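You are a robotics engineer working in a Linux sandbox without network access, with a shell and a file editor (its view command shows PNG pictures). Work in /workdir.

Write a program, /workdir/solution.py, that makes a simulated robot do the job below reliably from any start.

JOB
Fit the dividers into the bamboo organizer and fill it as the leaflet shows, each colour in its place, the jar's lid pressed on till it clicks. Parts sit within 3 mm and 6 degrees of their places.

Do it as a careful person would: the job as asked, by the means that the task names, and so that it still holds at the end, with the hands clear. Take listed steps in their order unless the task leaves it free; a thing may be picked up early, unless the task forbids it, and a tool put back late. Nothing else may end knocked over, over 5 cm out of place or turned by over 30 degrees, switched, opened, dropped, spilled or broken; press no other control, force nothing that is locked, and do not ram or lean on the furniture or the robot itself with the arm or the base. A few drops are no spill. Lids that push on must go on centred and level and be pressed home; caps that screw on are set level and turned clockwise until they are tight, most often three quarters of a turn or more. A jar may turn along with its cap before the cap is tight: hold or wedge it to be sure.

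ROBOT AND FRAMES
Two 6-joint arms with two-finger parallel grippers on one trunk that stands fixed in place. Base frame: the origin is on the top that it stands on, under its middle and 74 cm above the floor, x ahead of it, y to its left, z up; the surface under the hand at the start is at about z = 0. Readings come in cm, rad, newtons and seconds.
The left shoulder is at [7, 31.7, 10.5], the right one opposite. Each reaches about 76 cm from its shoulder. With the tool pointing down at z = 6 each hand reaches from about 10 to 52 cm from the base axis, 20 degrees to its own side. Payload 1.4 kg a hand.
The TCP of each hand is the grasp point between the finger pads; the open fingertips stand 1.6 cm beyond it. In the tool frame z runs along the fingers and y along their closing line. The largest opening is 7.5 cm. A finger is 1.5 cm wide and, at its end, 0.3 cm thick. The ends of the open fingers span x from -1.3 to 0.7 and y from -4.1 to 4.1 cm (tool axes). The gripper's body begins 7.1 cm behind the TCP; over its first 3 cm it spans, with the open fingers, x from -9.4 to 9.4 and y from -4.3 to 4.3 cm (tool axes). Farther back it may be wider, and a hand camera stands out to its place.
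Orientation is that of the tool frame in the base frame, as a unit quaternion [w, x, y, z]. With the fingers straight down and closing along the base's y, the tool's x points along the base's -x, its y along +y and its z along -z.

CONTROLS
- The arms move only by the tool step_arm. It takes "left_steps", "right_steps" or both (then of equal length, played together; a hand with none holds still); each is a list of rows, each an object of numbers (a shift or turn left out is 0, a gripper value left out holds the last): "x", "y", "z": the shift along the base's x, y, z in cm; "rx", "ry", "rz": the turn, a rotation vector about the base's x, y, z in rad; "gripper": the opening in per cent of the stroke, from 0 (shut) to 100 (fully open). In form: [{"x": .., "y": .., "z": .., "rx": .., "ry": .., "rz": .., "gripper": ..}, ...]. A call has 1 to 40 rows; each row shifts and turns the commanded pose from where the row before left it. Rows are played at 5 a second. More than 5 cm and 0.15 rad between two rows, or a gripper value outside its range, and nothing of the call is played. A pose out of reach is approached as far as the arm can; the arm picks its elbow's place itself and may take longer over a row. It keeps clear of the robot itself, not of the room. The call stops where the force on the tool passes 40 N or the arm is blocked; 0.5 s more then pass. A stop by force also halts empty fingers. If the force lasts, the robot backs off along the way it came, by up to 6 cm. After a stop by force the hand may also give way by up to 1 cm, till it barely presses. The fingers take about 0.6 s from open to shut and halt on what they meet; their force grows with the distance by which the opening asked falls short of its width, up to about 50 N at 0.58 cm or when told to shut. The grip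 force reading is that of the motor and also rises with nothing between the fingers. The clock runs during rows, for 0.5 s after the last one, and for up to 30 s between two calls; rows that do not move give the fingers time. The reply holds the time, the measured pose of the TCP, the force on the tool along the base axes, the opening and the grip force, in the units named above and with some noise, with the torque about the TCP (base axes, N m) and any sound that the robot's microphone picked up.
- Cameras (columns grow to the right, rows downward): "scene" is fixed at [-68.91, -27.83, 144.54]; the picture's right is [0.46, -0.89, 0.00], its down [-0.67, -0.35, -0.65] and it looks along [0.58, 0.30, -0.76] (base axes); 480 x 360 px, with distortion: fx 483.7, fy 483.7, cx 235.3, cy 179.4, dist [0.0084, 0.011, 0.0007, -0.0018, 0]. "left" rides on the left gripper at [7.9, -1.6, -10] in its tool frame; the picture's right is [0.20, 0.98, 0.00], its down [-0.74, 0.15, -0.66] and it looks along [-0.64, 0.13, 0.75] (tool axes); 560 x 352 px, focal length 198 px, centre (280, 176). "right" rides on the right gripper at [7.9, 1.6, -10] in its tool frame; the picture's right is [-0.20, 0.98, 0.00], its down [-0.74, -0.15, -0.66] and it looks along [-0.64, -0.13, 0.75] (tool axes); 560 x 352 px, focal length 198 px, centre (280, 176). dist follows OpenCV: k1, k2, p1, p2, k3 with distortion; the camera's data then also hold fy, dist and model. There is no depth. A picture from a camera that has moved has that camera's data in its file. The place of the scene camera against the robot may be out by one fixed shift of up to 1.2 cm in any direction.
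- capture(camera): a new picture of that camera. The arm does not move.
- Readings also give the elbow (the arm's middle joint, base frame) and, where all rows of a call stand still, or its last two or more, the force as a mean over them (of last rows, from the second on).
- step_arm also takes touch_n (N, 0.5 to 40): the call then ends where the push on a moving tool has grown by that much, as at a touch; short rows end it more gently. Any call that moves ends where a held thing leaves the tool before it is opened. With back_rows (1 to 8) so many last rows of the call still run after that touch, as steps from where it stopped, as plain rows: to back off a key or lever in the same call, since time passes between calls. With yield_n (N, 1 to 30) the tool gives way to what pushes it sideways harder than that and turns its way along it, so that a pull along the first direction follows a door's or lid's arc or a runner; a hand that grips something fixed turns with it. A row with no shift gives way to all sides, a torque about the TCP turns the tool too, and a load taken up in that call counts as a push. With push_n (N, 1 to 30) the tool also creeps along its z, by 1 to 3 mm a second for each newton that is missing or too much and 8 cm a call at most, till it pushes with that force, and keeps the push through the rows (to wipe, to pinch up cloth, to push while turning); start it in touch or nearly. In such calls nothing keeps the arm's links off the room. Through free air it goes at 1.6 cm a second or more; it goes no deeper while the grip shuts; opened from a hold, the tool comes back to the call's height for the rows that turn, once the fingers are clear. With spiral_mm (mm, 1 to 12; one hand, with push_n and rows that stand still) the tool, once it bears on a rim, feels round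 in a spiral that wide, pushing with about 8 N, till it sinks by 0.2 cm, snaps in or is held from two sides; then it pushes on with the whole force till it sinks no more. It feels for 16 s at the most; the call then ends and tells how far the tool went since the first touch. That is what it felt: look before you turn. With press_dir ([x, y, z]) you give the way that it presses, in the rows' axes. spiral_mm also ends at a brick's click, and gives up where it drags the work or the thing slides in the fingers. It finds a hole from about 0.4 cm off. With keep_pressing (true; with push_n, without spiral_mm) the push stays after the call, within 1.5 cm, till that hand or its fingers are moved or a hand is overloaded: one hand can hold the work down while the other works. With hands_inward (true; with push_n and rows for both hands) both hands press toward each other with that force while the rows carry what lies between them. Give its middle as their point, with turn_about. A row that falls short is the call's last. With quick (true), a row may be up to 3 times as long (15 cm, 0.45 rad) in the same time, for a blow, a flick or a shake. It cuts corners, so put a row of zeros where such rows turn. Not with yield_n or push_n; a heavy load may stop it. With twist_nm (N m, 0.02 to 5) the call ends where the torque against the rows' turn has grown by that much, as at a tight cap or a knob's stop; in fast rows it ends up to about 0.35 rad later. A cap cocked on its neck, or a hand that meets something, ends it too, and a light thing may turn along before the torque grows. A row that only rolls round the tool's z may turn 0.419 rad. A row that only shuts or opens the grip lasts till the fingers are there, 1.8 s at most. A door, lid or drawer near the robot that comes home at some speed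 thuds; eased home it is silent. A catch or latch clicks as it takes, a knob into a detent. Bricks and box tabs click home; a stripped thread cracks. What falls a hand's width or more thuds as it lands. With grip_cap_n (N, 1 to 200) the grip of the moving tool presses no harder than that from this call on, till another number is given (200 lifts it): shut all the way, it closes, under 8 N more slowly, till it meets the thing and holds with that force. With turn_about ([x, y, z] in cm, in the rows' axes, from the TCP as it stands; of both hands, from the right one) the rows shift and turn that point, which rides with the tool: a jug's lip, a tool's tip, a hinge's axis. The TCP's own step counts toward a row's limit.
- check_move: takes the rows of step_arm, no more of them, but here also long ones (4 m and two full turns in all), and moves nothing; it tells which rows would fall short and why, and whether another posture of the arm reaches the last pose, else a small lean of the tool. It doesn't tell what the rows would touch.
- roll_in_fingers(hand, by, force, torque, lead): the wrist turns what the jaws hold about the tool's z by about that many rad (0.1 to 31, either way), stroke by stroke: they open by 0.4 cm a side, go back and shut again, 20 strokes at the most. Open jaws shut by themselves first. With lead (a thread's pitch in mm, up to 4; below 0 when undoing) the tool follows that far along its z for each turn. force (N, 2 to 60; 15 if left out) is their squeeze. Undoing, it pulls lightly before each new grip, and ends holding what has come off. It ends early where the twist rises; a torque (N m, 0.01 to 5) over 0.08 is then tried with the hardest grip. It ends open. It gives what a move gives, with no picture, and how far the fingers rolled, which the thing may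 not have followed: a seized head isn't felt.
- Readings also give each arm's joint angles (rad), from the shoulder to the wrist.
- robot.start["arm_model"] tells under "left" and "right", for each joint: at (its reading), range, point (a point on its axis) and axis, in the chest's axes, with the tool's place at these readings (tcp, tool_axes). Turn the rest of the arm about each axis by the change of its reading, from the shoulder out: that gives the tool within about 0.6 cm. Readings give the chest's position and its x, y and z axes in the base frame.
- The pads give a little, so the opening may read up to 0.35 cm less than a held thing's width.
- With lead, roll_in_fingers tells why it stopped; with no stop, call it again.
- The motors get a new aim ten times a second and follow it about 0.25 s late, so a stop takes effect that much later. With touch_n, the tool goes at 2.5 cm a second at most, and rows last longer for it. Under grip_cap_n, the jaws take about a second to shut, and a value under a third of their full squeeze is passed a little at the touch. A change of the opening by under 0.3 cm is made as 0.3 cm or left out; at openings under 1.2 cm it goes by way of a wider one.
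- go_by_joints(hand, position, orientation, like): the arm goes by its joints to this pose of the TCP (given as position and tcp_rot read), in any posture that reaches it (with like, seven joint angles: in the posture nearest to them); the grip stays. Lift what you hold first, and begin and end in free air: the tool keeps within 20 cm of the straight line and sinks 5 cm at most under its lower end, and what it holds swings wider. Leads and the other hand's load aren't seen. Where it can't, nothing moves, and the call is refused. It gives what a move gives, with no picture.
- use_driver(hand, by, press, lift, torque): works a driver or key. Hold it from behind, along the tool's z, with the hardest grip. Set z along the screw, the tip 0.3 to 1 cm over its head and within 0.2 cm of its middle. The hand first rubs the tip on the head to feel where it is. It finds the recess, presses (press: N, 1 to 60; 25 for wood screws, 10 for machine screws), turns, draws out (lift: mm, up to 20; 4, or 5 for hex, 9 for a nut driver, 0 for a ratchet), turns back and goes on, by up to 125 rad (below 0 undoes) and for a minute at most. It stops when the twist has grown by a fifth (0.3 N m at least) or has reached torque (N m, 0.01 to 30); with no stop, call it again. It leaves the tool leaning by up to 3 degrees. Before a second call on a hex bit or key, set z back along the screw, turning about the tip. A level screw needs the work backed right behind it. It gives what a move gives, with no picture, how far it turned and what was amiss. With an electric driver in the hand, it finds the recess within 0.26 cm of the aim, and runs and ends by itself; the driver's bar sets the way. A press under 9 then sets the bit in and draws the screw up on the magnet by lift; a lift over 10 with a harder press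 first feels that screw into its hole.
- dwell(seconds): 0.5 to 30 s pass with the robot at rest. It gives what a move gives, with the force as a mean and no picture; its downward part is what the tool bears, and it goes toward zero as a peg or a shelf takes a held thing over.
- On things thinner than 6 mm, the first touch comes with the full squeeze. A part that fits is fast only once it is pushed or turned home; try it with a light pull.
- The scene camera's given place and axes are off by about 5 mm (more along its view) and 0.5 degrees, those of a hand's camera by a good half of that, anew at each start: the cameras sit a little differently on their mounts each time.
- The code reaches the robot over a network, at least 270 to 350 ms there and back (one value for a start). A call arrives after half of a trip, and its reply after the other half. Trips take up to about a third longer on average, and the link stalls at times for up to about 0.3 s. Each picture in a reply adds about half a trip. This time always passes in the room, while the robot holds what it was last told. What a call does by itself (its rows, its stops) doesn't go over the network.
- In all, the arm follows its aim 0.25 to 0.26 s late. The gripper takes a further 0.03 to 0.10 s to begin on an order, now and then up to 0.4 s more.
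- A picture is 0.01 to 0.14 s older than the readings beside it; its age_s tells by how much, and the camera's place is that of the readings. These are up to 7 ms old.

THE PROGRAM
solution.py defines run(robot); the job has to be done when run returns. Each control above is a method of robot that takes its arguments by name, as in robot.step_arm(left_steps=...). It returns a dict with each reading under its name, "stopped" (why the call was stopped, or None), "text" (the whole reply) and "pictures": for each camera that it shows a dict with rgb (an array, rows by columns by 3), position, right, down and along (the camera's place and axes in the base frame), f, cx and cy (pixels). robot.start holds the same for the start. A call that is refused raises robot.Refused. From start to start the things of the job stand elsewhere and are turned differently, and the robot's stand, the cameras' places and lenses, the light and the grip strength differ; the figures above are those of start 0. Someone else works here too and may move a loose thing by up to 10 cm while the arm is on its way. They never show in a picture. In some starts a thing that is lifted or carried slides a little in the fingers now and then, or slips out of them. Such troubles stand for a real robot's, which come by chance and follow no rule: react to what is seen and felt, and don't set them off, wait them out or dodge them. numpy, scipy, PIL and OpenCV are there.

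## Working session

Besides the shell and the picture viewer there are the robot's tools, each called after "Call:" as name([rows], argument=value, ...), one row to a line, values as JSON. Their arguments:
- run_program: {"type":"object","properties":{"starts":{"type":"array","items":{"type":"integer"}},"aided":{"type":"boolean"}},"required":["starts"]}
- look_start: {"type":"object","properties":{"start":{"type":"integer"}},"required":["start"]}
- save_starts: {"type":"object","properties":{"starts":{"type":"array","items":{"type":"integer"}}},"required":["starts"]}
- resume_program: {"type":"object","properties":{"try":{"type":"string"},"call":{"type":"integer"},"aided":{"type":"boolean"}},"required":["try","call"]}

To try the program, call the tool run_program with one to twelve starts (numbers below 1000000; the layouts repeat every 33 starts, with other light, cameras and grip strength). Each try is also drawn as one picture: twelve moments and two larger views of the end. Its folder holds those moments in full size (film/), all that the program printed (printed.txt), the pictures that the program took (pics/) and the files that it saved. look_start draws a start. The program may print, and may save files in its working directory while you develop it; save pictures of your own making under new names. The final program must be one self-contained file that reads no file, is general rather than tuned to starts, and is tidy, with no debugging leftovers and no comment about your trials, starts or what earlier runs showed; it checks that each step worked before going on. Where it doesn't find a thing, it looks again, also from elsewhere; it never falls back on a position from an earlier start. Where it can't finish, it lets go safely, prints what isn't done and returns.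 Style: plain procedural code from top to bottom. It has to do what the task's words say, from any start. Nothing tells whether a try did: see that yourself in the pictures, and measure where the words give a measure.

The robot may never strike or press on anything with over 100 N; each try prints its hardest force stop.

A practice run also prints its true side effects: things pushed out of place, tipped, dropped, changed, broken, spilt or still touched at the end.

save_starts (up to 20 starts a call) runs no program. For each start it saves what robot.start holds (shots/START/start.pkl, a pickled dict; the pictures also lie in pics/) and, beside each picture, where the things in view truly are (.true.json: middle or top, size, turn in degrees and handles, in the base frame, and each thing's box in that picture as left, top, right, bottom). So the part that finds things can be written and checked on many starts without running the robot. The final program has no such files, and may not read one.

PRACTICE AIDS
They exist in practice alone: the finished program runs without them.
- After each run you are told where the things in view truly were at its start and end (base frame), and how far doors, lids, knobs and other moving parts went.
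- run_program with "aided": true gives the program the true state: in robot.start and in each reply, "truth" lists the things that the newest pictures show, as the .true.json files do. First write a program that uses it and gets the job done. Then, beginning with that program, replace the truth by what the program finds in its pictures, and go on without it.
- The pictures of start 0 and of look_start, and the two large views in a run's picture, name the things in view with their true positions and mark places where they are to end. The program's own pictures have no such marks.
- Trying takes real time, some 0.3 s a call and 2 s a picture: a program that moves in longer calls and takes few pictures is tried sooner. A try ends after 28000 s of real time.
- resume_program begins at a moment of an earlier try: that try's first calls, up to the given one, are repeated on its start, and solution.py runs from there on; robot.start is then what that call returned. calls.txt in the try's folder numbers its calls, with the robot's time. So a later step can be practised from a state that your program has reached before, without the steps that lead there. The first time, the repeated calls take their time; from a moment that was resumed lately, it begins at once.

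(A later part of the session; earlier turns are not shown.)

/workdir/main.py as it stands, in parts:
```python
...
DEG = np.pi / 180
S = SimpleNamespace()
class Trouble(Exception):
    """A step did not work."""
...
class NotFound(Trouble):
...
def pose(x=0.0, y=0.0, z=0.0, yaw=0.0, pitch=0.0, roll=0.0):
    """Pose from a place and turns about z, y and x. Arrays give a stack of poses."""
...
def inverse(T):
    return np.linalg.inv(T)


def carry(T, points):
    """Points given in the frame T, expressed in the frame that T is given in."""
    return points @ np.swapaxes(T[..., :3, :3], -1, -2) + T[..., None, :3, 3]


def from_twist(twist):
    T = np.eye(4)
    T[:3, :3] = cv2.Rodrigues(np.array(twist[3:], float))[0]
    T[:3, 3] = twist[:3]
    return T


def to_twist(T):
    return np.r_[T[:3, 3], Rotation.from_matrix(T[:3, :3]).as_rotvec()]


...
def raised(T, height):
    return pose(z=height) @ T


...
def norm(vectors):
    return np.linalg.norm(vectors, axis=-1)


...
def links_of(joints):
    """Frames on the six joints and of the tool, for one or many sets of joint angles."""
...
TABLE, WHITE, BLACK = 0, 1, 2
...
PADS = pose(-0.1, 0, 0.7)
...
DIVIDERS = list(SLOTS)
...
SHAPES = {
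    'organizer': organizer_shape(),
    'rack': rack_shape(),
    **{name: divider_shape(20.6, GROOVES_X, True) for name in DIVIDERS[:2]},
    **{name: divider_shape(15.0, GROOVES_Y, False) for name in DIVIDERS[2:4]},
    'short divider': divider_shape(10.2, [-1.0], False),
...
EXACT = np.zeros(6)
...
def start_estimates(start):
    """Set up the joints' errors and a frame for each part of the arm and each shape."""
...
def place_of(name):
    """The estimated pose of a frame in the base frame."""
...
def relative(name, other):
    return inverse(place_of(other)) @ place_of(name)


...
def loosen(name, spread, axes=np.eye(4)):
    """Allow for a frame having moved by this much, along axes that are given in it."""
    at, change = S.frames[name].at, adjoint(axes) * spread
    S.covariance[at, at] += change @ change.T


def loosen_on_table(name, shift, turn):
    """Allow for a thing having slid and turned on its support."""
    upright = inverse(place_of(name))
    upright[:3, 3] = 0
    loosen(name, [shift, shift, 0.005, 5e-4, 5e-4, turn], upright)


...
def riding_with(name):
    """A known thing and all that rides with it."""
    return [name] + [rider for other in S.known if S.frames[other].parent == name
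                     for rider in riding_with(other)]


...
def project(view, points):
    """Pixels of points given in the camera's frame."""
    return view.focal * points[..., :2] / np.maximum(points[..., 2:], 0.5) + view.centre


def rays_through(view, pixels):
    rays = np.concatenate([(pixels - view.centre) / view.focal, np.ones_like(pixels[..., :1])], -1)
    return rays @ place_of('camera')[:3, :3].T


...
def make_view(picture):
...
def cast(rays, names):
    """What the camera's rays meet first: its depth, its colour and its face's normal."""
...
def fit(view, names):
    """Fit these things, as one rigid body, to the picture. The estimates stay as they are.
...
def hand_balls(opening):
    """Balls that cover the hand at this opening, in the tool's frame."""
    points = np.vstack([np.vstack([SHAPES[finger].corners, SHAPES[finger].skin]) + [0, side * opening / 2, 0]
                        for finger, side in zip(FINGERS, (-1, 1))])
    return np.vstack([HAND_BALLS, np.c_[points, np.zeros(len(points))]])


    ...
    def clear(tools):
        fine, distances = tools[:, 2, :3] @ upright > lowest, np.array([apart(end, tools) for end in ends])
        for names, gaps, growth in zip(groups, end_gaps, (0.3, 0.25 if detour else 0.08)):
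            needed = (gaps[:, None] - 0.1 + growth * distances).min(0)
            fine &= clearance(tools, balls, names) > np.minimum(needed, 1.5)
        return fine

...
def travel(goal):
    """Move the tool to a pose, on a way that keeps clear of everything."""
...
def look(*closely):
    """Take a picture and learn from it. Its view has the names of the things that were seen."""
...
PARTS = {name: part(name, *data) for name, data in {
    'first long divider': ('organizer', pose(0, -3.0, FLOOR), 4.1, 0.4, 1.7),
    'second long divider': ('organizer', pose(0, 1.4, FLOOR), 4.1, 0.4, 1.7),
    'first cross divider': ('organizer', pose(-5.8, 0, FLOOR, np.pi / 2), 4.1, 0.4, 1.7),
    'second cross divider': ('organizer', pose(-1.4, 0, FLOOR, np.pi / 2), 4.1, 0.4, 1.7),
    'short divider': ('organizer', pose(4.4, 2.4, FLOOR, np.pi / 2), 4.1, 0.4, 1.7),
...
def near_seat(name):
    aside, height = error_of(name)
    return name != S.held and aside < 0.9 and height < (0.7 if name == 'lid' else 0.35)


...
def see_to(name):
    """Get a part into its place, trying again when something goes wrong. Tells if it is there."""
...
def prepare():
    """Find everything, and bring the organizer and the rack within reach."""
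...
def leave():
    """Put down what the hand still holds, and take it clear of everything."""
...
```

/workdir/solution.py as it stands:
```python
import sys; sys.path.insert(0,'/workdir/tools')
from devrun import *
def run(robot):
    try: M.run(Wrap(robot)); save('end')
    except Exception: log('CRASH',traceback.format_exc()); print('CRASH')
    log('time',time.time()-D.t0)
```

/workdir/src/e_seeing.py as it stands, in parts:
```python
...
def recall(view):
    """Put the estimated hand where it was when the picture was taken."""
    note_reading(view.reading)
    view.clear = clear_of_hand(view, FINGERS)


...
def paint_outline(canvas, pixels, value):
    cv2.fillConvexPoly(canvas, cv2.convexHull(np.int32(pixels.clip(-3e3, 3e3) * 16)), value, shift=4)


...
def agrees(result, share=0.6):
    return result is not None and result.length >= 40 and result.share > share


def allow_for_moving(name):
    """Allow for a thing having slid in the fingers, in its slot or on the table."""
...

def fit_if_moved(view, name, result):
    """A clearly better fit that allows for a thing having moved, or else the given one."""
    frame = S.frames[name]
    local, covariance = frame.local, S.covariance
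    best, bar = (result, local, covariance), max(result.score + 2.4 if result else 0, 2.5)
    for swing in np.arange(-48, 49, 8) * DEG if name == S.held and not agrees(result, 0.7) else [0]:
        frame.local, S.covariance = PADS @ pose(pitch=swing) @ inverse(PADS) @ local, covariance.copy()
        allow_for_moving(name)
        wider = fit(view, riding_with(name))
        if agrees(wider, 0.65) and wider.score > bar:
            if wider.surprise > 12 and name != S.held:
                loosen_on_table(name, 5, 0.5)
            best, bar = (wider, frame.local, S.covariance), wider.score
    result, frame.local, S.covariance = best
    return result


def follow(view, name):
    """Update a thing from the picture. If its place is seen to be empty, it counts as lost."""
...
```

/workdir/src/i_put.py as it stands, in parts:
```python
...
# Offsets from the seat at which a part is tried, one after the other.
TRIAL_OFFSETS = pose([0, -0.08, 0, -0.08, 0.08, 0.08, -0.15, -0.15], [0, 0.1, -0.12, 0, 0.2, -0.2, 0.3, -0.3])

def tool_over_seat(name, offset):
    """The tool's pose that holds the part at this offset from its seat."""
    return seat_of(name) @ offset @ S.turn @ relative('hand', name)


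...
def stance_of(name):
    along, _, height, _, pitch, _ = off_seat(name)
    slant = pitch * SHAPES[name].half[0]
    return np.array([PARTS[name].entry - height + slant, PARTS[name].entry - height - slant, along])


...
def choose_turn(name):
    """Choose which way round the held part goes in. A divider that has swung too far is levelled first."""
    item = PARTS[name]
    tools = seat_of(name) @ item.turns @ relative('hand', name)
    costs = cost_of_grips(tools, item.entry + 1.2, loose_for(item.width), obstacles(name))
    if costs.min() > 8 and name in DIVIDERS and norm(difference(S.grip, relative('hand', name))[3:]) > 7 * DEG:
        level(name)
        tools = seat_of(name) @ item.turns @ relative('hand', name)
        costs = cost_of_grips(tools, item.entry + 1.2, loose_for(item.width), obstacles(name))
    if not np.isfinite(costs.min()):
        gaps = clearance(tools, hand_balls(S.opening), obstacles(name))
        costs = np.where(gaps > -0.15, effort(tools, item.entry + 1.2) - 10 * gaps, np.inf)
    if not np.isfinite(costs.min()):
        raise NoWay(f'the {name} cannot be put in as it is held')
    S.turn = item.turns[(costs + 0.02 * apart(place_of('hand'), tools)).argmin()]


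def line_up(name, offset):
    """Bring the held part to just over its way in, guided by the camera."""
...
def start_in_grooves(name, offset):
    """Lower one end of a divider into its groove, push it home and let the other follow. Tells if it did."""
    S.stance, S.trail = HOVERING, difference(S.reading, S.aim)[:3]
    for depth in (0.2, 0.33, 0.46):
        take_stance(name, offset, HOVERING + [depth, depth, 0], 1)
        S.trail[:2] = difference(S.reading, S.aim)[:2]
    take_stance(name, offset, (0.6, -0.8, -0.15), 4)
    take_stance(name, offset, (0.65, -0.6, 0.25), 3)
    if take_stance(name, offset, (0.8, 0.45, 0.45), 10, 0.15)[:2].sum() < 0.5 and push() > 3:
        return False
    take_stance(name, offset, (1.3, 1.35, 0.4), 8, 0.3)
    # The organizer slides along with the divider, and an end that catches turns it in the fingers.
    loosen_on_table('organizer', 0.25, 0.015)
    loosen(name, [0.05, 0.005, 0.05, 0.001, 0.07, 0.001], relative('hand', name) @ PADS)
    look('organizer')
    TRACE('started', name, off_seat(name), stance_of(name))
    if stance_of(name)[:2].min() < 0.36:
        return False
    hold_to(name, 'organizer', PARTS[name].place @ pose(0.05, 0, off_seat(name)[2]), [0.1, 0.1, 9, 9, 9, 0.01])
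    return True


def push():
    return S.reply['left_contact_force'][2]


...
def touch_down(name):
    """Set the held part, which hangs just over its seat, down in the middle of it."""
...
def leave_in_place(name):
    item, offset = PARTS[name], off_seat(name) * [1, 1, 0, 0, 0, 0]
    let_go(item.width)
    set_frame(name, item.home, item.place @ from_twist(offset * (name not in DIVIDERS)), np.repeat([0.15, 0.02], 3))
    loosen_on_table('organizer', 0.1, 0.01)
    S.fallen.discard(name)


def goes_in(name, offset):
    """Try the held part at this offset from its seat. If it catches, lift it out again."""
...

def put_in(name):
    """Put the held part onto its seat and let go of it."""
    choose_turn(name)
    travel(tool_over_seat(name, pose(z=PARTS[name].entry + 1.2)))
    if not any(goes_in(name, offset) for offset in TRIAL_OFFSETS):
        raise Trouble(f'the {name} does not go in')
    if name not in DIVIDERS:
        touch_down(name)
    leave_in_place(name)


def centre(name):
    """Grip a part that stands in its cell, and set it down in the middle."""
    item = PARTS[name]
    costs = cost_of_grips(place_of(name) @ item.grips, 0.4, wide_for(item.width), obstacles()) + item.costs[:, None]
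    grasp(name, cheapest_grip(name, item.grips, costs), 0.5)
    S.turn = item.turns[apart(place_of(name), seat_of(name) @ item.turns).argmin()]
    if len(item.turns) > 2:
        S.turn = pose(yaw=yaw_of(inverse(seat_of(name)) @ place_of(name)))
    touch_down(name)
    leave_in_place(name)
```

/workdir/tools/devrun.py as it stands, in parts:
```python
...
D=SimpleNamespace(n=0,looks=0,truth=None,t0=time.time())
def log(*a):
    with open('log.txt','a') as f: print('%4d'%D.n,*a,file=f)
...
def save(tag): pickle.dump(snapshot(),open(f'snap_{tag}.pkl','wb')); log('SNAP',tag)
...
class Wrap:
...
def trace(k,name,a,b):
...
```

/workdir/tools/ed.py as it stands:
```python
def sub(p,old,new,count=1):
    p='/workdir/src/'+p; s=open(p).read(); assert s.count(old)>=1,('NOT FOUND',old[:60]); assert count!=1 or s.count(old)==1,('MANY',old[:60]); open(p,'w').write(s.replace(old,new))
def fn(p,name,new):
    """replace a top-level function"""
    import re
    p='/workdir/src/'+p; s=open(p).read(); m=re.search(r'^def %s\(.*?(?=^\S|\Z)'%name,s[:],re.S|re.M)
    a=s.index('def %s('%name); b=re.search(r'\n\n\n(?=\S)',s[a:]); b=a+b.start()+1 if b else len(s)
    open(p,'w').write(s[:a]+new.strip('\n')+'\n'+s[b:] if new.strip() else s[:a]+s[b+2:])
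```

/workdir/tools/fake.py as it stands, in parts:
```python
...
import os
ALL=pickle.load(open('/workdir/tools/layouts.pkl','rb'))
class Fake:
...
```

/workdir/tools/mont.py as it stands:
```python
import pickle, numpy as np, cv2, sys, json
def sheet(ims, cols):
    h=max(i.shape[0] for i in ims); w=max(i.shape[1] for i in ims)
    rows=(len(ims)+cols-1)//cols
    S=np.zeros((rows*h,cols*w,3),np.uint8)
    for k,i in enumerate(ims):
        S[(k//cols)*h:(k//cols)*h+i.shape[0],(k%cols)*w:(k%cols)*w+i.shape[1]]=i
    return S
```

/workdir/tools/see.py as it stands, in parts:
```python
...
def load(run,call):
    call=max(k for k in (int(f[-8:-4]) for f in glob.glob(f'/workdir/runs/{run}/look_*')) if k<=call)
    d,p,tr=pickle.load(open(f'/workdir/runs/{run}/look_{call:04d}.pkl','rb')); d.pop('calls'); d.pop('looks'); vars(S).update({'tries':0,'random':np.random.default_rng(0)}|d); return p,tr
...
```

View /workdir/v/a.png

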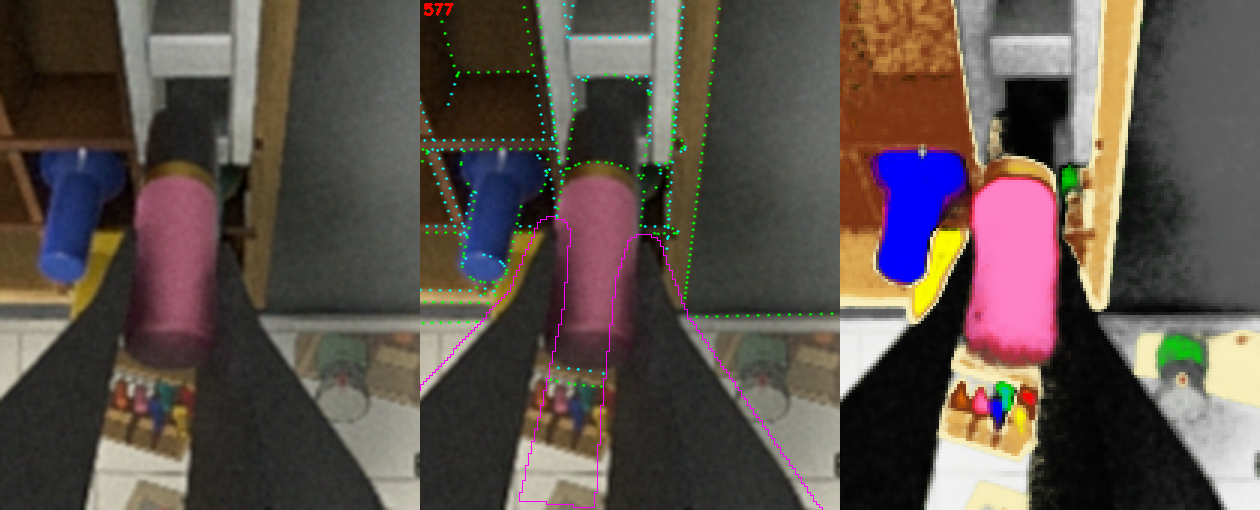

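```bash
cd /workdir; export OMP_NUM_THREADS=1; cat > /tmp/e.py <<'E'
import sys; sys.path.insert(0,'/workdir/tools')
from ed import *
fn('e_seeing.py','fit_if_moved','''
def colour_cover(view, name, twist):
    """How many more pixels show a thing's own colour than not, where it would lie after this twist."""
    frame, local = S.frames[name], S.frames[name].local
    frame.local = local @ from_twist(twist)
    outline = np.zeros(view.clear.shape, np.uint8)
    paint_outline(outline, project(view, carry(relative(name, 'camera'), SHAPES[name].corners)), 1)
    rows, columns = 2 * np.array(np.nonzero((outline * view.clear)[::2, ::2]))
    colours = cast(rays_through(view, np.c_[columns, rows]), [name])[1]
    frame.local, likely = local, view.likely[:, rows, columns]
    votes = 2 * likely[colours, np.arange(len(rows))] / (likely.sum(0) + 0.3) - 1
    return 4 * votes[colours > BLACK].sum()


def fit_if_moved(view, name, result):
    """A clearly better fit that allows for a thing having moved, or else the given one."""
    frame = S.frames[name]
    local, covariance = frame.local, S.covariance
    best, bar = (result, local, covariance), max(result.score + 2.4 if result else 0, 2.5)
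    cover = colour_cover(view, name, EXACT) if name == S.held and name not in DIVIDERS else None
    for swing in np.arange(-48, 49, 8) * DEG if name == S.held and not agrees(result, 0.7) else [0]:
        frame.local, S.covariance = PADS @ pose(pitch=swing) @ inverse(PADS) @ local, covariance.copy()
        allow_for_moving(name)
        wider = fit(view, riding_with(name))
        if agrees(wider, 0.65) and wider.score > bar and (
                cover is None or colour_cover(view, name, wider.twist) >= cover):
            if wider.surprise > 12 and name != S.held:
                loosen_on_table(name, 5, 0.5)
            best, bar = (wider, frame.local, S.covariance), wider.score
    result, frame.local, S.covariance = best
    return result
''')
sub('i_put.py','''[:2].sum() < 0.5 and push() > 3:
        return False
''','''[:2].sum() < 0.5 and push() > 3:
        S.lead = max(S.lead - 0.14, -0.35)
        return False
''')
sub('i_put.py','''    if stance_of(name)[:2].min() < 0.36:
        return False
''','''    leading, other, _ = stance_of(name)
    if min(leading, other) < 0.36:
        S.lead = np.clip(S.lead + (0.08 if leading > other else -0.14), -0.35, 0.25)
        return False
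''')
sub('i_put.py','''    """Lower one end of a divider into its groove, push it home and let the other follow. Tells if it did."""
''','''    """Lower one end of a divider into its groove, push it home and let the other follow. Tells if it did.

    If an end catches, the next try starts that much farther from it.
    """
''')
sub('i_put.py','''    item = PARTS[name]
    line_up(name, offset)
''','''    item = PARTS[name]
    if name in DIVIDERS:
        offset = pose(S.lead, offset[1, 3])
    line_up(name, offset)
''')
fn('i_put.py','put_in','''
def put_in(name):
    """Put the held part onto its seat and let go of it."""
    S.lead = 0
    for count, offset in enumerate(TRIAL_OFFSETS):
        if count and (count % 3 == 0 or name not in look().seen):
            # The part's outline shows better over the place where it was taken.
            with suppress(NoWay):
                travel(raised(S.taken_from, 3.5) @ relative('hand', name))
                allow_for_moving(name)
                look()
        choose_turn(name)
        travel(tool_over_seat(name, pose(z=PARTS[name].entry + 1.2)))
        if goes_in(name, offset):
            break
    else:
        raise Trouble(f'the {name} does not go in')
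    if name not in DIVIDERS:
        touch_down(name)
    leave_in_place(name)
''')
sub('i_put.py','pose([0, -0.08, 0, -0.08, 0.08, 0.08, -0.15, -0.15], [0, 0.1, -0.12, 0, 0.2, -0.2, 0.3, -0.3])','pose([0, -0.1, 0.1, 0.2, -0.2, -0.1, 0.1], [0, 0.1, -0.12, 0.2, -0.2, 0, 0.3])')
E
python3 /tmp/e.py; python3 build.py; cat > /tmp/t3.py <<'E'
import sys,glob; sys.path.insert(0,'/workdir/tools')
from see import *
oc=M.colour_cover; L=[]
def cc(v,n,t):
    r=oc(v,n,t); L.append(r); return r
M.colour_cover=cc
for run in sys.argv[1:]:
  for f in sorted(glob.glob(f'/workdir/runs/{run}/look_*')):
    c=int(f[-8:-4]); p,tr=load(run,c)
    if S.held and S.held not in DIVIDERS and S.held in PARTS:
        L.clear(); v=make_view(p); recall(v); v.seen=set(); n=S.held; b=S.frames[n].local.copy()
        loosen(n, [0.03, 0.005, 0.03, 0.001, 0.01, 0.001], relative('hand', n)); follow(v,n)
        d=to_twist(inverse(b)@S.frames[n].local)
        if len(L)>1 or n not in v.seen: print(run[4:],c,n,n in v.seen,np.round(L),np.r_[d[[0,1,2]],norm(d[3:5])/DEG])
E
python3 /tmp/t3.py 027_start34 027_start56 027_start86 027_start91 2>&1 | cut -c1-150 | head -40
```

```text
start34 532 stand True [0. 0.] [0.07 0.02 0.12 0.28]
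start34 577 pink lipstick True [740. 588.] [ 0.03 -0.03 -0.03  0.51]
start34 580 pink lipstick True [649. 778. 704. 705.] [ 0.63 -0.63  0.33 10.1 ]
start34 585 pink lipstick False [622.] [-0.  0.  0.  0.]
start34 591 pink lipstick True [582. 658. 618. 618.] [ 1.24 -1.22  0.28 24.46]
start86 343 red polish True [397. 413.] [ 0.02 -0.    0.01  1.52]
start86 703 jar True [2589. 3638.] [-0.54 -0.61  0.16  0.65]
```

```bash
cd /workdir
cat > tools/x_drop.py <<'E'
import sys; sys.path.insert(0,'/workdir/tools')
from devrun import *
PLAN=['red polish','teal polish','stand','pink lipstick','orange lipstick','jar','lid']
DROP={'red polish','teal polish','pink lipstick','orange lipstick','jar','lid','stand'}
class Dropper(Wrap):
    def step_arm(s,**k):
        rows=k['left_steps']; names=[f.name for f in traceback.extract_stack()]
        if S.held in DROP and 'put_in' in names and 'travel' in names:
            DROP.discard(S.held); n=int(D.rng.uniform(0,0.8)*len(rows))
            D.n+=1; s.r.step_arm(left_steps=rows[:n]+[{'gripper':min(100,(S.opening+1.2)/.075)},{},{}]); D.n+=1
            r=dict(s.r.step_arm(left_steps=[{'gripper':0},{},{}])); r['stopped']='the held thing left the tool'; log('INJECT',S.held,n,len(rows)); return r
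        return Wrap.step_arm(s,**k)
def run(robot):
    D.rng=np.random.default_rng(int(robot.start['left_position'][0]*1000))
    try:
        S.robot=Dropper(robot); start_estimates(robot.start); prepare()
        for n in PLAN:
            if n in DIVIDERS or PARTS[n].home=='organizer' or near_seat(PARTS[n].home):
                trace('snap',n,see_to(n),None)
                if S.held: leave()
        leave(); save('end')
    except Exception: log('CRASH',traceback.format_exc()); print('CRASH')
    log('time',time.time()-D.t0)
E
cp tools/x_drop.py solution.py
```

```text
(no output)
```

Call:
run_program(starts=[0,7,11,3], aided=true)

```text
start 0: the program ran to its end; ended at 1018 s after 602 calls; force stops 0; side effects: none; picture: runs/028_start0/film.png
truly, at the start (base frame, cm): bamboo organizer middle [37.6, 23.8, 2.3], turned -140.0 degrees; long divider middle [54.5, 43.6, 2.5], turned -116.0 degrees; long divider middle [51.4, 45.1, 2.5], turned -116.0 degrees; cross divider middle [48.4, 46.6, 2.5], turned -116.0 degrees; cross divider middle [45.3, 48.2, 2.5], turned -116.0 degrees; short divider middle [42.3, 49.7, 2.5], turned -116.0 degrees; red nail polish middle [23.8, 16.1, 4.0], turned -125.0 degrees; teal nail polish middle [16.8, 20.5, 4.0], turned -149.0 degrees; yellow nail polish middle [16.3, 12.1, 4.0], turned -99.0 degrees; blue nail polish middle [5.7, 14.2, 4.0], turned -109.0 degrees; lipstick stand middle [34.3, -2.1, 2.7], turned -130.0 degrees; pink lipstick middle [30.7, 9.7, 3.6], turned -105.0 degrees; orange lipstick middle [33.2, 4.3, 3.6], turned -163.0 degrees; purple lipstick middle [24.0, 9.4, 3.6], turned -108.0 degrees; cotton swab jar middle [14.4, -2.9, 3.5], turned -101.0 degrees; jar lid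 middle [25.6, -10.8, 0.7], turned -157.0 degrees
truly, at the end (base frame, cm): bamboo organizer middle [37.8, 21.1, 2.3], turned 147.0 degrees; long divider middle [54.5, 43.6, 2.5], turned -116.0 degrees; long divider middle [51.4, 45.1, 2.5], turned -116.0 degrees; cross divider middle [48.4, 46.6, 2.5], turned -116.0 degrees; cross divider middle [45.3, 48.2, 2.5], turned -116.0 degrees; red nail polish middle [38.2, 17.1, 2.2], turned 168.0 degrees; teal nail polish middle [45.7, 22.8, 2.2], turned -112.0 degrees; yellow nail polish middle [16.3, 12.1, 4.0], turned -99.0 degrees; blue nail polish middle [5.7, 14.2, 4.0], turned -109.0 degrees; lipstick stand middle [51.7, 12.7, 1.8], turned 45.0 degrees; pink lipstick middle [30.7, 9.7, 3.6], turned -105.0 degrees; orange lipstick middle [32.6, 9.0, 1.0], turned 171.0 degrees; purple lipstick middle [24.0, 9.4, 3.6], turned -108.0 degrees; cotton swab jar middle [29.0, -0.1, 3.5], turned 64.0 degrees; jar lid middle [25.6, -10.8, 0.7], turned -157.0 degrees; cactus middle [29.3, -44.9, 8.1], turned -135.0 degrees
Stopped: the stand was not found.

start 7: the program ran to its end; ended at 831 s after 545 calls; force stops 0; side effects: none; picture: runs/028_start7/film.png
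truly, at the start (base frame, cm): bamboo organizer middle [37.3, 25.1, 2.3], turned -144.0 degrees; long divider middle [59.5, 42.5, 2.5], turned -140.0 degrees; long divider middle [57.3, 45.1, 2.5], turned -140.0 degrees; cross divider middle [55.1, 47.7, 2.5], turned -140.0 degrees; cross divider middle [52.9, 50.3, 2.5], turned -140.0 degrees; short divider middle [50.7, 52.9, 2.5], turned -140.0 degrees; red nail polish middle [19.3, 20.3, 4.0], turned -110.0 degrees; teal nail polish middle [19.9, 11.9, 4.0], turned -154.0 degrees; yellow nail polish middle [15.1, 6.4, 4.0], turned -155.0 degrees; blue nail polish middle [11.7, -7.1, 4.0], turned -107.0 degrees; lipstick stand middle [34.2, 1.2, 2.7], turned -138.0 degrees; pink lipstick middle [30.1, 10.7, 3.6], turned -143.0 degrees; orange lipstick middle [16.1, 15.1, 3.6], turned -140.0 degrees; purple lipstick middle [19.0, 1.4, 3.6], turned -113.0 degrees; cotton swab jar middle [26.6, 3.3, 3.5], turned -127.0 degrees; jar lid middle [23.5, -7.0, 0.7], turned -116.0 degrees
truly, at the end (base frame, cm): bamboo organizer middle [37.1, 25.1, 2.3], turned 159.0 degrees; long divider middle [59.5, 42.5, 2.5], turned -140.0 degrees; long divider middle [57.3, 45.1, 2.5], turned -140.0 degrees; cross divider middle [55.1, 47.7, 2.5], turned -140.0 degrees; cross divider middle [52.9, 50.3, 2.5], turned -140.0 degrees; short divider middle [50.7, 52.9, 2.5], turned -140.0 degrees; red nail polish middle [46.2, 27.1, 4.5], turned -85.0 degrees; teal nail polish middle [42.2, 28.8, 4.5], turned -137.0 degrees; yellow nail polish middle [15.1, 6.4, 4.0], turned -155.0 degrees; blue nail polish middle [11.7, -7.1, 4.0], turned -107.0 degrees; lipstick stand middle [40.3, 4.6, 1.8], turned -169.0 degrees; pink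 lipstick middle [30.1, 10.7, 3.6], turned -143.0 degrees; orange lipstick middle [16.1, 15.1, 3.6], turned -140.0 degrees; purple lipstick middle [19.0, 1.4, 3.6], turned -113.0 degrees; cotton swab jar middle [28.6, 23.7, 4.0], turned -167.0 degrees; jar lid middle [28.6, 23.7, 7.4], turned -42.0 degrees

start 11: the program ran to its end; ended at 746 s after 499 calls; force stops 9, the hardest at 42 N; side effects: none; picture: runs/028_start11/film.png
truly, at the start (base frame, cm): bamboo organizer middle [40.4, 22.6, 2.3], turned -150.0 degrees; long divider middle [54.3, 42.1, 2.5], turned -162.0 degrees; long divider middle [53.2, 45.4, 2.5], turned -162.0 degrees; cross divider middle [52.1, 48.6, 2.5], turned -162.0 degrees; cross divider middle [51.1, 51.8, 2.5], turned -162.0 degrees; short divider middle [50.0, 55.0, 2.5], turned -162.0 degrees; red nail polish middle [24.6, 28.6, 4.0], turned -106.0 degrees; teal nail polish middle [12.2, 20.3, 4.0], turned -124.0 degrees; yellow nail polish middle [19.0, 14.3, 4.0], turned -120.0 degrees; blue nail polish middle [9.5, 9.2, 4.0], turned -108.0 degrees; lipstick stand middle [29.9, 2.4, 2.7], turned -142.0 degrees; pink lipstick middle [25.7, 12.9, 3.6], turned -119.0 degrees; orange lipstick middle [22.0, 8.8, 3.6], turned -134.0 degrees; purple lipstick middle [26.8, 6.4, 3.6], turned -139.0 degrees; cotton swab jar middle [14.9, -1.8, 3.5], turned -134.0 degrees; jar lid middle [35.5, -4.4, 0.7], turned -111.0 degrees
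truly, at the end (base frame, cm): bamboo organizer middle [37.6, 23.1, 2.3], turned 159.0 degrees; long divider middle [54.3, 42.1, 2.5], turned -162.0 degrees; long divider middle [53.2, 45.4, 2.5], turned -162.0 degrees; cross divider middle [52.1, 48.6, 2.5], turned -162.0 degrees; cross divider middle [51.1, 51.8, 2.5], turned -162.0 degrees; short divider middle [50.0, 55.0, 2.5], turned -162.0 degrees; red nail polish middle [30.3, 22.2, 2.1], turned 124.0 degrees; teal nail polish middle [42.7, 26.7, 4.5], turned 178.0 degrees; yellow nail polish middle [19.0, 14.3, 4.0], turned -120.0 degrees; blue nail polish middle [9.5, 9.2, 4.0], turned -108.0 degrees; lipstick stand middle [38.8, 5.4, 1.8], turned 157.0 degrees; pink lipstick middle [25.7, 12.9, 3.6], turned -119.0 degrees; orange lipstick middle [22.0, 8.8, 3.6], turned -134.0 degrees; purple lipstick middle [26.8, 6.4, 3.6], turned -139.0 degrees; cotton swab jar middle [28.5, 39.8, 2.5], turned 24.0 degrees; jar lid middle [35.5, -4.4, 0.7], turned -111.0 degrees

start 3: the program ran to its end; ended at 686 s after 420 calls; force stops 0; side effects: polish teal was dropped, not set down; swab jar was dropped, not set down; lipstick stand was dropped, not set down; picture: runs/028_start3/film.png
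truly, at the start (base frame, cm): bamboo organizer middle [49.1, 4.0, 2.3], turned 175.0 degrees; long divider middle [75.1, 8.8, 2.5], turned 158.0 degrees; long divider middle [76.4, 12.0, 2.5], turned 158.0 degrees; cross divider middle [77.6, 15.1, 2.5], turned 158.0 degrees; cross divider middle [78.9, 18.3, 2.5], turned 158.0 degrees; short divider middle [80.1, 21.4, 2.5], turned 158.0 degrees; red nail polish middle [38.7, 20.6, 4.0], turned 166.0 degrees; teal nail polish middle [29.8, 13.6, 4.0], turned 172.0 degrees; yellow nail polish middle [20.6, 14.2, 4.0], turned 153.0 degrees; blue nail polish middle [19.0, 8.7, 4.0], turned -179.0 degrees; lipstick stand middle [29.7, -2.5, 2.7], turned 160.0 degrees; pink lipstick middle [34.0, 4.3, 3.6], turned 173.0 degrees; orange lipstick middle [26.5, 8.8, 3.6], turned -178.0 degrees; purple lipstick middle [20.5, 1.8, 3.6], turned -179.0 degrees; cotton swab jar middle [14.3, 2.3, 3.5], turned -169.0 degrees; jar lid middle [22.4, -13.1, 0.7], turned -179.0 degrees
truly, at the end (base frame, cm): bamboo organizer middle [44.8, 7.9, 2.3], turned 115.0 degrees; long divider middle [60.8, 17.1, 2.5], turned 175.0 degrees; long divider middle [61.1, 20.5, 2.5], turned 175.0 degrees; cross divider middle [61.4, 23.8, 2.5], turned 175.0 degrees; cross divider middle [61.8, 27.4, 2.5], turned 175.0 degrees; short divider middle [62.1, 30.7, 2.5], turned 174.0 degrees; red nail polish middle [52.7, 2.7, 4.5], turned 94.0 degrees; teal nail polish middle [25.3, 14.3, 1.7], turned -125.0 degrees; yellow nail polish middle [20.6, 14.2, 4.0], turned 153.0 degrees; blue nail polish middle [19.0, 8.7, 4.0], turned -179.0 degrees; lipstick stand middle [29.7, -4.9, 1.8], turned 63.0 degrees; pink lipstick middle [33.3,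 9.9, 1.0], turned 31.0 degrees; orange lipstick middle [26.4, 8.8, 3.6], turned -177.0 degrees; purple lipstick middle [20.5, 1.8, 3.6], turned -179.0 degrees; cotton swab jar middle [31.1, 3.2, 2.5], turned -117.0 degrees; jar lid middle [22.4, -13.1, 0.7], turned -179.0 degrees
```

```bash
cd /workdir; for s in 7 11; do echo == $s; grep -E 'INJECT|TROUBLE|CRASH|Error|located|RESULT|grip |closed|STOP|TRUE moved' runs/028_start$s/log.txt | sed "s/  */ /g; s/\[ /[/g; s/'//g" | awk '{k=$0; gsub(/[-0-9. ]/,"",k); if(k!=last && k!=l2) print; l2=last; last=k}' | cut -c1-140 | head -52; done
```

```text
== 7
 36 RESULT survey []
 47 closed organizer 1.01 27.4
 54 RESULT arranged None
 55 grip red polish cost 0.5 [-0.14 -0.25 6.7 ] tilt 16
 66 closed red polish 1.66 26.4
 71 INJECT red polish 18 32
 71 TROUBLE red polish the arm stopped: the held thing left the tool at [put_in, travel, play, send]
 76 TRUE moved red nail polish [19.3 20.2 6.2] -> [37.3 7.1 1.7] tilt 90
 88 located red polish [33.41 7.56 1.59] axis [0.98 -0.18 -0.02] [1. 0.67 0.53 0.24]
 89 grip red polish cost 24.9 [-0.98 0.57 6.17] tilt 75
 99 closed red polish 1.66 26.3
 120 TRUE moved red nail polish [36.2 38.8 2.6] -> [36.5 38.9 1.7] tilt 90
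 121 grip red polish cost 6.4 [-0.84 0.49 6.74] tilt 52
 138 closed red polish 1.66 26.9
 162 TRUE moved red nail polish [36.4 38.5 5.2] -> [36.4 38.7 4. ] tilt 0
 163 grip red polish cost 0.5 [0. 0.29 6.7 ] tilt 16
 175 closed red polish 1.66 28.8
 222 RESULT red polish True
 223 grip teal polish cost 0.5 [0.14 0.25 6.7 ] tilt 16
 237 closed teal polish 1.66 26.2
 242 INJECT teal polish 7 30
 242 TROUBLE teal polish the arm stopped: the held thing left the tool at [put_in, travel, play, send]
 247 TRUE moved teal nail polish [19.9 11.9 6.2] -> [23.5 12.9 4. ] tilt 0
 259 located teal polish [23.35 12.45 -0.05] axis [-0. 0.02 1. ] [0.99 0.83 0.46 0.44 0.17 -0.34]
 260 grip teal polish cost 0.6 [0.25 0.14 6.7 ] tilt 16
 272 closed teal polish 1.66 29.9
 306 RESULT teal polish True
 307 grip stand cost 3.3 [-0.2 0. 5.88] tilt 8
 320 closed stand 3.56 29.3
 325 INJECT stand 7 33
 325 TROUBLE stand the arm stopped: the held thing left the tool at [put_in, travel, play, send]
 330 TRUE moved lipstick stand [34.3 1. 4.7] -> [40.3 4.6 1.8] tilt 90
 339 TRUE moved cotton swab jar [26.6 3.3 3.5] -> [29.8 -3.1 3.5] tilt 0
 342 located stand [40.48 6.1 4.76] axis [-0.08 -0.71 -0.7 ] [0.43 0.57 0.24 0.53 0.11 -0.18]
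 366 TROUBLE stand there is no grip for the stand at [pick_up, shift, cheapest_grip]
 384 RESULT stand False
 385 grip jar cost 1.7 [0.28 0.07 6.11] tilt 16
 400 closed jar 4.9 28.2
 405 INJECT jar 5 26
 405 TROUBLE jar the arm stopped: the held thing left the tool at [put_in, travel, play, send]
 410 TRUE moved cotton swab jar [29.9 -3.2 5.5] -> [31.8 -1.5 3.5] tilt 0
 422 located jar [31.68 -1.79 -0.07] axis [0.01 0.01 1. ] [0.58 0.31 0.72 0.85 0.99 0.78]
 423 grip jar cost 1.8 [0.25 0.14 6.11] tilt 16
 435 closed jar 4.9 25.9
 468 RESULT jar True
 469 grip lid cost 7.3 [0. 0.2 1.83] tilt 8
 485 closed lid 5.11 29.4
 490 INJECT lid 6 29
 490 TROUBLE lid the arm stopped: the held thing left the tool at [put_in, travel, play, send]
 495 TRUE moved jar lid [23.6 -7. 2.7] -> [26.9 -2. 0.7] tilt 0
 496 grip lid cost 7.3 [0.14 0.14 1.83] tilt 8
 515 closed lid 5.11 27.5
== 11
 39 RESULT survey []
 53 closed organizer 0.99 28.9
 57 TRUE moved bamboo organizer [40.4 22.6 2.3] -> [37.6 23.1 2.3] tilt 0
 60 RESULT arranged None
 61 grip red polish cost 0.5 [-0.28 -0.07 6.7 ] tilt 16
 75 closed red polish 1.65 27.4
 80 INJECT red polish 13 26
 80 TROUBLE red polish the arm stopped: the held thing left the tool at [put_in, travel, play, send]
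 85 TRUE moved red nail polish [24.6 28.6 6. ] -> [30.3 22.2 2.1] tilt 90
 97 located red polish [33.48 24.52 1.87] axis [-0.82 -0.57 0.05] [0.84 0.24 0.5 0.03 0.11 -0.74]
 97 TROUBLE red polish there is no grip for the red polish at [pick_up, shift, cheapest_grip]
 115 RESULT red polish False
 116 grip teal polish cost 4.5 [-0.05 0.19 6.68] tilt 8
 128 closed teal polish 1.68 27.3
 133 INJECT teal polish 0 35
 133 TROUBLE teal polish the arm stopped: the held thing left the tool at [put_in, travel, play, send]
 139 TROUBLE teal polish the teal polish or its place has moved at [put_in, goes_in, line_up]
 171 TRUE moved teal nail polish [35.6 38.5 4.7] -> [35.5 38.4 4. ] tilt 0
 172 grip teal polish cost 0.5 [-0.2 -0.2 6.7] tilt 16
 187 closed teal polish 1.68 26.8
 221 RESULT teal polish True
 222 grip stand cost 3.2 [-0.2 0. 5.88] tilt 8
 236 closed stand 3.56 27.7
 241 INJECT stand 14 34
 241 TROUBLE stand the arm stopped: the held thing left the tool at [put_in, travel, play, send]
 246 TRUE moved lipstick stand [29.9 2.4 4.7] -> [38.8 5.4 1.8] tilt 90
 258 located stand [38.39 4.3 4.68] axis [0.17 0.47 -0.87] [0.7 0.37 0.6 0.22 0.15 -0.32]
 258 TROUBLE stand there is no grip for the stand at [pick_up, shift, cheapest_grip]
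 276 RESULT stand False
 277 grip jar cost 1.7 [0. 0.2 6.09] tilt 8
 295 closed jar 4.9 26.2
 300 INJECT jar 5 25
 300 TROUBLE jar the arm stopped: the held thing left the tool at [put_in, travel, play, send]
 305 TRUE moved cotton swab jar [14.8 -1.9 5.4] -> [23.1 -4.8 2.5] tilt 90
 317 located jar [20.99 -2.21 2.7 ] axis [0.62 -0.78 -0.03] [0.98 0.98 0.96 0.7 0.03 -0.87]
 318 grip jar cost 14.9 [-0.68 0. 4.92] tilt -98
 335 closed jar 4.88 26.5
 357 TRUE moved cotton swab jar [28.9 40.3 3.6] -> [28.5 39.8 2.5] tilt 90
 358 grip jar cost 10.5 [-0.53 0. 6.02] tilt 40
 370 STOP stopped in row 2 (left hand): the force on the tool passed its limit at 40 N (the readings are from after the stop); the commanded
 370 TROUBLE jar the arm stopped: stopped in row 2 (left hand): the force on the tool passed its limit at 40 N (the readings are from after 
 374 grip jar cost 8.9 [-0.53 0. 6.02] tilt 40
 382 STOP stopped in row 6 (left hand): the force on the tool passed its limit at 40 N (the readings are from after the stop); the commanded
 382 TROUBLE jar the arm stopped: stopped in row 6 (left hand): the force on the tool passed its limit at 40 N (the readings are from after 
 386 grip jar cost 9.8 [-0.53 0. 6.02] tilt 40
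 398 STOP stopped in row 2 (left hand): the force on the tool passed its limit at 40 N (the readings are from after the stop); the commanded
 398 TROUBLE jar the arm stopped: stopped in row 2 (left hand): the force on the tool passed its limit at 40 N (the readings are from after 
 402 grip jar cost 12.2 [-0.53 0. 6.02] tilt 40
 412 STOP stopped in row 2 (left hand): the force on the tool passed its limit at 40 N (the readings are from after the stop); the commanded
 412 TROUBLE jar the arm stopped: stopped in row 2 (left hand): the force on the tool passed its limit at 40 N (the readings are from after 
 416 grip jar cost 11.8 [-0.53 0. 6.02] tilt 40
 430 STOP stopped in row 2 (left hand): the force on the tool passed its limit at 40 N (the readings are from after the stop); the commanded
```

```bash
cd /workdir; export OMP_NUM_THREADS=1; awk '$1>=335 && $1<=385' runs/028_start11/log.txt | grep -v 'press\|weak' | sed 's/  */ /g' | cut -c1-330 | head -8; grep -n "^ *3[67][0-9]" runs/028_start11/calls.txt | cut -c1-150 | sed -n 3,13p; cd tools; python3 see.py 028_start11 357 365 369 373 k=1 n=2
```

```text
 335 closed jar 4.88 26.5
 357 TRUE moved cotton swab jar [28.9 40.3 3.6] -> [28.5 39.8 2.5] tilt 90
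 358 grip jar cost 10.5 [-0.53 0. 6.02] tilt 40
 370 STOP stopped in row 2 (left hand): the force on the tool passed its limit at 40 N (the readings are from after the stop); the commanded pose is now the measured one
 370 TROUBLE jar the arm stopped: stopped in row 2 (left hand): the force on the tool passed its limit at 40 N (the readings are from after the stop); the commanded pose is now the measured one at ['pick_up', 'grasp', 'close_on', 'settle', 'nudge', 'play', 'send']
 374 grip jar cost 8.9 [-0.53 0. 6.02] tilt 40
 382 STOP stopped in row 6 (left hand): the force on the tool passed its limit at 40 N (the readings are from after the stop); the commanded pose is now the measured one
 382 TROUBLE jar the arm stopped: stopped in row 6 (left hand): the force on the tool passed its limit at 40 N (the readings are from after the stop); the commanded pose is now the measured one at ['pick_up', 'grasp', 'close_on', 'slide', 'play', 'send']
362:362 570.0 s capture
363:363 571.9 s step_arm
364:364 573.0 s step_arm
365:365 573.3 s capture
366:366 575.4 s step_arm
367:367 576.5 s step_arm
368:368 578.5 s step_arm
369:369 578.8 s capture
370:370 581.1 s step_arm
371:371 582.6 s step_arm
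372:372 584.9 s step_arm
357 seen ['jar', 'rack'] lost {'stand'}
365 seen ['jar', 'rack'] lost {'stand'}
369 seen ['jar', 'rack'] lost {'stand'}
373 seen ['jar', 'rack'] lost {'stand'}
```

View /workdir/v/a.png

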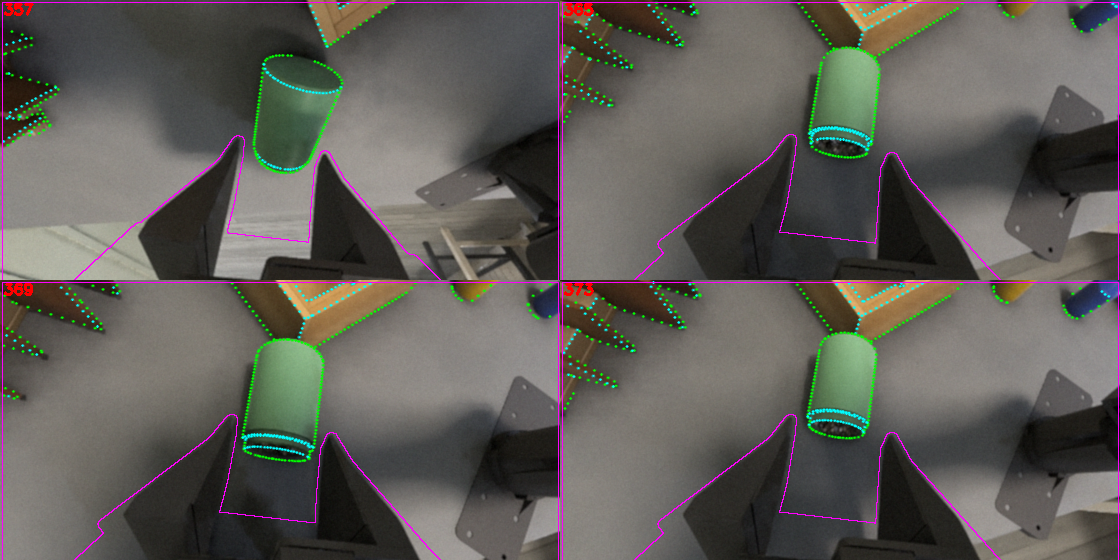

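```bash
cd /workdir/tools; export OMP_NUM_THREADS=1; python3 - <<'E'
from see import *
for c in (365,369,373):
    load('028_start11',c); H=place_of('hand'); print(c,H[:3,3],'z axis',H[:3,2],'x axis',H[:3,0],'F',S.reply['left_contact_force'],S.reply['left_torque'])
    print('  corners',carry(H,np.array([(-9.4,y,z) for y in(-4.3,4.3) for z in(-7.1,-10.1)]))[:,2],'balls',(carry(H,HAND_BALLS[:,:3])[:,2]-HAND_BALLS[:,3]).min(),'fing',carry(H,hand_balls(S.opening)[13:,:3])[:,2].min())
    print('  links',np.array([L[:3,3] for L in links_of(S.joints)])[2:].ravel(),S.joints)
E
python3 mont.py 2>/dev/null; ls ../runs/028_start11/film
```

```text
365 [26.44 45.    5.06] z axis [ 0.32 -0.71 -0.63] x axis [ 0.25 -0.58  0.78] F [0.4, -0.3, 0.1] [-0.02, -0.04, 0.02]
  corners [2.26 4.16 2.22 4.11] balls 3.0777289502528205 fing 2.7777240666173912
  links [12.74 44.71 32.77 21.32 63.46 18.23 19.44 59.34 12.42 19.44 59.34 12.42 26.19 45.24  5.17] [-1.14  0.57  1.86  1.38  0.94  0.67]
369 [27.2  42.6   3.62] z axis [ 0.31 -0.71 -0.64] x axis [ 0.26 -0.58  0.77] F [-4.3, 14.0, 25.4] [2.66, 1.64, -0.52]
  corners [0.86 2.77 0.91 2.82] balls 1.722343639422402 fing 1.4094092524681532
  links [13.24 43.65 33.22 22.3  60.76 17.06 20.29 56.95 11.07 20.29 56.95 11.07 26.98 42.89  3.7 ] [-1.08  0.53  1.97  1.26  0.92  0.75]
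373 [26.4  45.08  5.67] z axis [ 0.32 -0.71 -0.63] x axis [ 0.26 -0.58  0.77] F [-0.8, -0.4, 0.6] [0.05, -0.04, -0.02]
  corners [2.88 4.79 2.92 4.82] balls 3.742741647097317 fing 3.440765924018049
  links [12.55 44.34 33.03 21.25 63.4  19.   19.38 59.3  13.17 19.38 59.3  13.17 26.09 45.23  5.82] [-1.14  0.55  1.85  1.4   0.95  0.69]
00_0s.png
01_24s.png
02_68s.png
03_93s.png
04_133s.png
05_174s.png
06_244s.png
07_306s.png
08_426s.png
09_526s.png
10_684s.png
11_746s.png
```

```bash
cd /workdir; for s in 0 3; do echo == $s; grep -E 'INJECT|TROUBLE|CRASH|Error|located|RESULT|grip |STOP|TRUE moved' runs/028_start$s/log.txt | sed "s/  */ /g; s/\[ /[/g; s/'//g" | grep -v 'held thing left\|tilt 16$\|tilt 8$\|organizer\|RESULT [sa][ur]' | awk '{k=$0; gsub(/[-0-9. ]/,"",k); if(k!=last && k!=l2) print; l2=last; last=k}' | cut -c1-125 | head -34; done
```

```text
== 0
 85 INJECT red polish 11 27
 90 TRUE moved red nail polish [23.9 16.1 6.1] -> [31.3 13.1 4. ] tilt 0
 102 located red polish [31.47 13.23 -0.18] axis [-0.01 0.01 1. ] [0.95 0.52 0.56 0.23 0.17 -0.78]
 119 TROUBLE red polish there is no free way at [put_in, travel, way_to]
 142 TRUE moved red nail polish [26.8 -0.9 5. ] -> [26.7 -0.5 4. ] tilt 0
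 180 RESULT red polish True
 198 INJECT teal polish 17 29
 203 TRUE moved teal nail polish [16.8 20.5 6.1] -> [42.3 18.4 2.2] tilt 90
 215 located teal polish [38.52 19.83 2.07] axis [0.96 -0.28 -0.01] [0.96 0.43 0.54 0.05 0.32 -0.91]
 216 grip teal polish cost 19.4 [-1.13 0. 5.45] tilt -98
 253 TRUE moved teal nail polish [29. 39.8 2.7] -> [28.7 39.4 1.6] tilt 90
 345 RESULT teal polish True
 362 INJECT stand 13 31
 367 TRUE moved lipstick stand [34.5 -2.2 5. ] -> [42.4 10.4 7.3] tilt 0
 379 located stand [43.49 10.83 3.88] axis [-0.53 -0.1 0.84] [0.63 0.42 0.7 0.41]
 387 TROUBLE stand the stand is not where it was at [pick_up, grasp, close_on]
 407 TROUBLE stand the fingers missed the stand at [pick_up, grasp, close_on]
 421 located stand [50.12 25.6 0.25] axis [-0.15 -0.81 -0.56] [0.22 0.06 0.04 0.03]
 544 RESULT stand False
 565 INJECT jar 12 29
 570 TRUE moved orange lipstick [33.2 4.3 3.6] -> [32.6 9. 1. ] tilt 90
 570 TRUE moved cotton swab jar [14.5 -2.9 5.4] -> [29. -0.1 3.5] tilt 180
 582 located jar [29.1 0.22 6.88] axis [-0.01 -0.01 -1. ] [0.99 0.95 0.92 0.62]
 582 TROUBLE jar there is no grip for the jar at [pick_up, shift, cheapest_grip]
 600 RESULT jar False
== 3
 75 grip red polish cost 2.4 [-0.39 -0.23 6.67] tilt 32
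 93 INJECT red polish 1 31
 99 TROUBLE red polish the red polish or its place has moved at [put_in, goes_in, line_up]
 119 TRUE moved red nail polish [43.5 23.8 4. ] -> [43.5 24.6 4. ] tilt 0
 120 grip red polish cost 2.5 [-0. -0.46 6.67] tilt 32
 218 RESULT red polish True
 219 grip teal polish cost 1.4 [-0.32 0.32 6.67] tilt 32
 237 INJECT teal polish 15 28
 242 TRUE moved teal nail polish [29.8 13.6 6.1] -> [25.3 14.3 1.7] tilt 90
 254 located teal polish [28.39 12.01 1.58] axis [-0.81 0.58 0.03] [0.91 0.77 0.5 0.36 0.26 0.18]
 254 TROUBLE teal polish there is no grip for the teal polish at [pick_up, shift, cheapest_grip]
 272 RESULT teal polish False
 273 grip stand cost 3.7 [0.38 -0. 5.9 ] tilt 24
 293 INJECT stand 11 29
 298 TRUE moved lipstick stand [29.7 -2.5 4.6] -> [30.1 -3.6 1.8] tilt 90
 298 TRUE moved pink lipstick [34. 4.3 3.6] -> [32.8 8.7 1. ] tilt 90
 310 located stand [27.9 -5.52 4.84] axis [0.62 0.5 -0.61] [0.44 0.32 0.43 0.22 0.12 -0.24]
 346 TROUBLE stand there is no grip for the stand at [pick_up, shift, cheapest_grip]
 364 RESULT stand False
 383 INJECT jar 22 28
 388 TRUE moved lipstick stand [30.1 -3.6 1.8] -> [29.7 -4.9 1.8] tilt 90
 388 TRUE moved pink lipstick [32.8 8.7 1. ] -> [33.3 9.9 1. ] tilt 90
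 388 TRUE moved cotton swab jar [14.4 2.3 5.6] -> [31.1 3.2 2.5] tilt 90
 400 located jar [28.01 4.81 2.55] axis [0.9 -0.43 -0. ] [0.91 0.75 0.94 0.51 0.21 -0.65]
 400 TROUBLE jar there is no grip for the jar at [pick_up, shift, cheapest_grip]
 418 RESULT jar False
```

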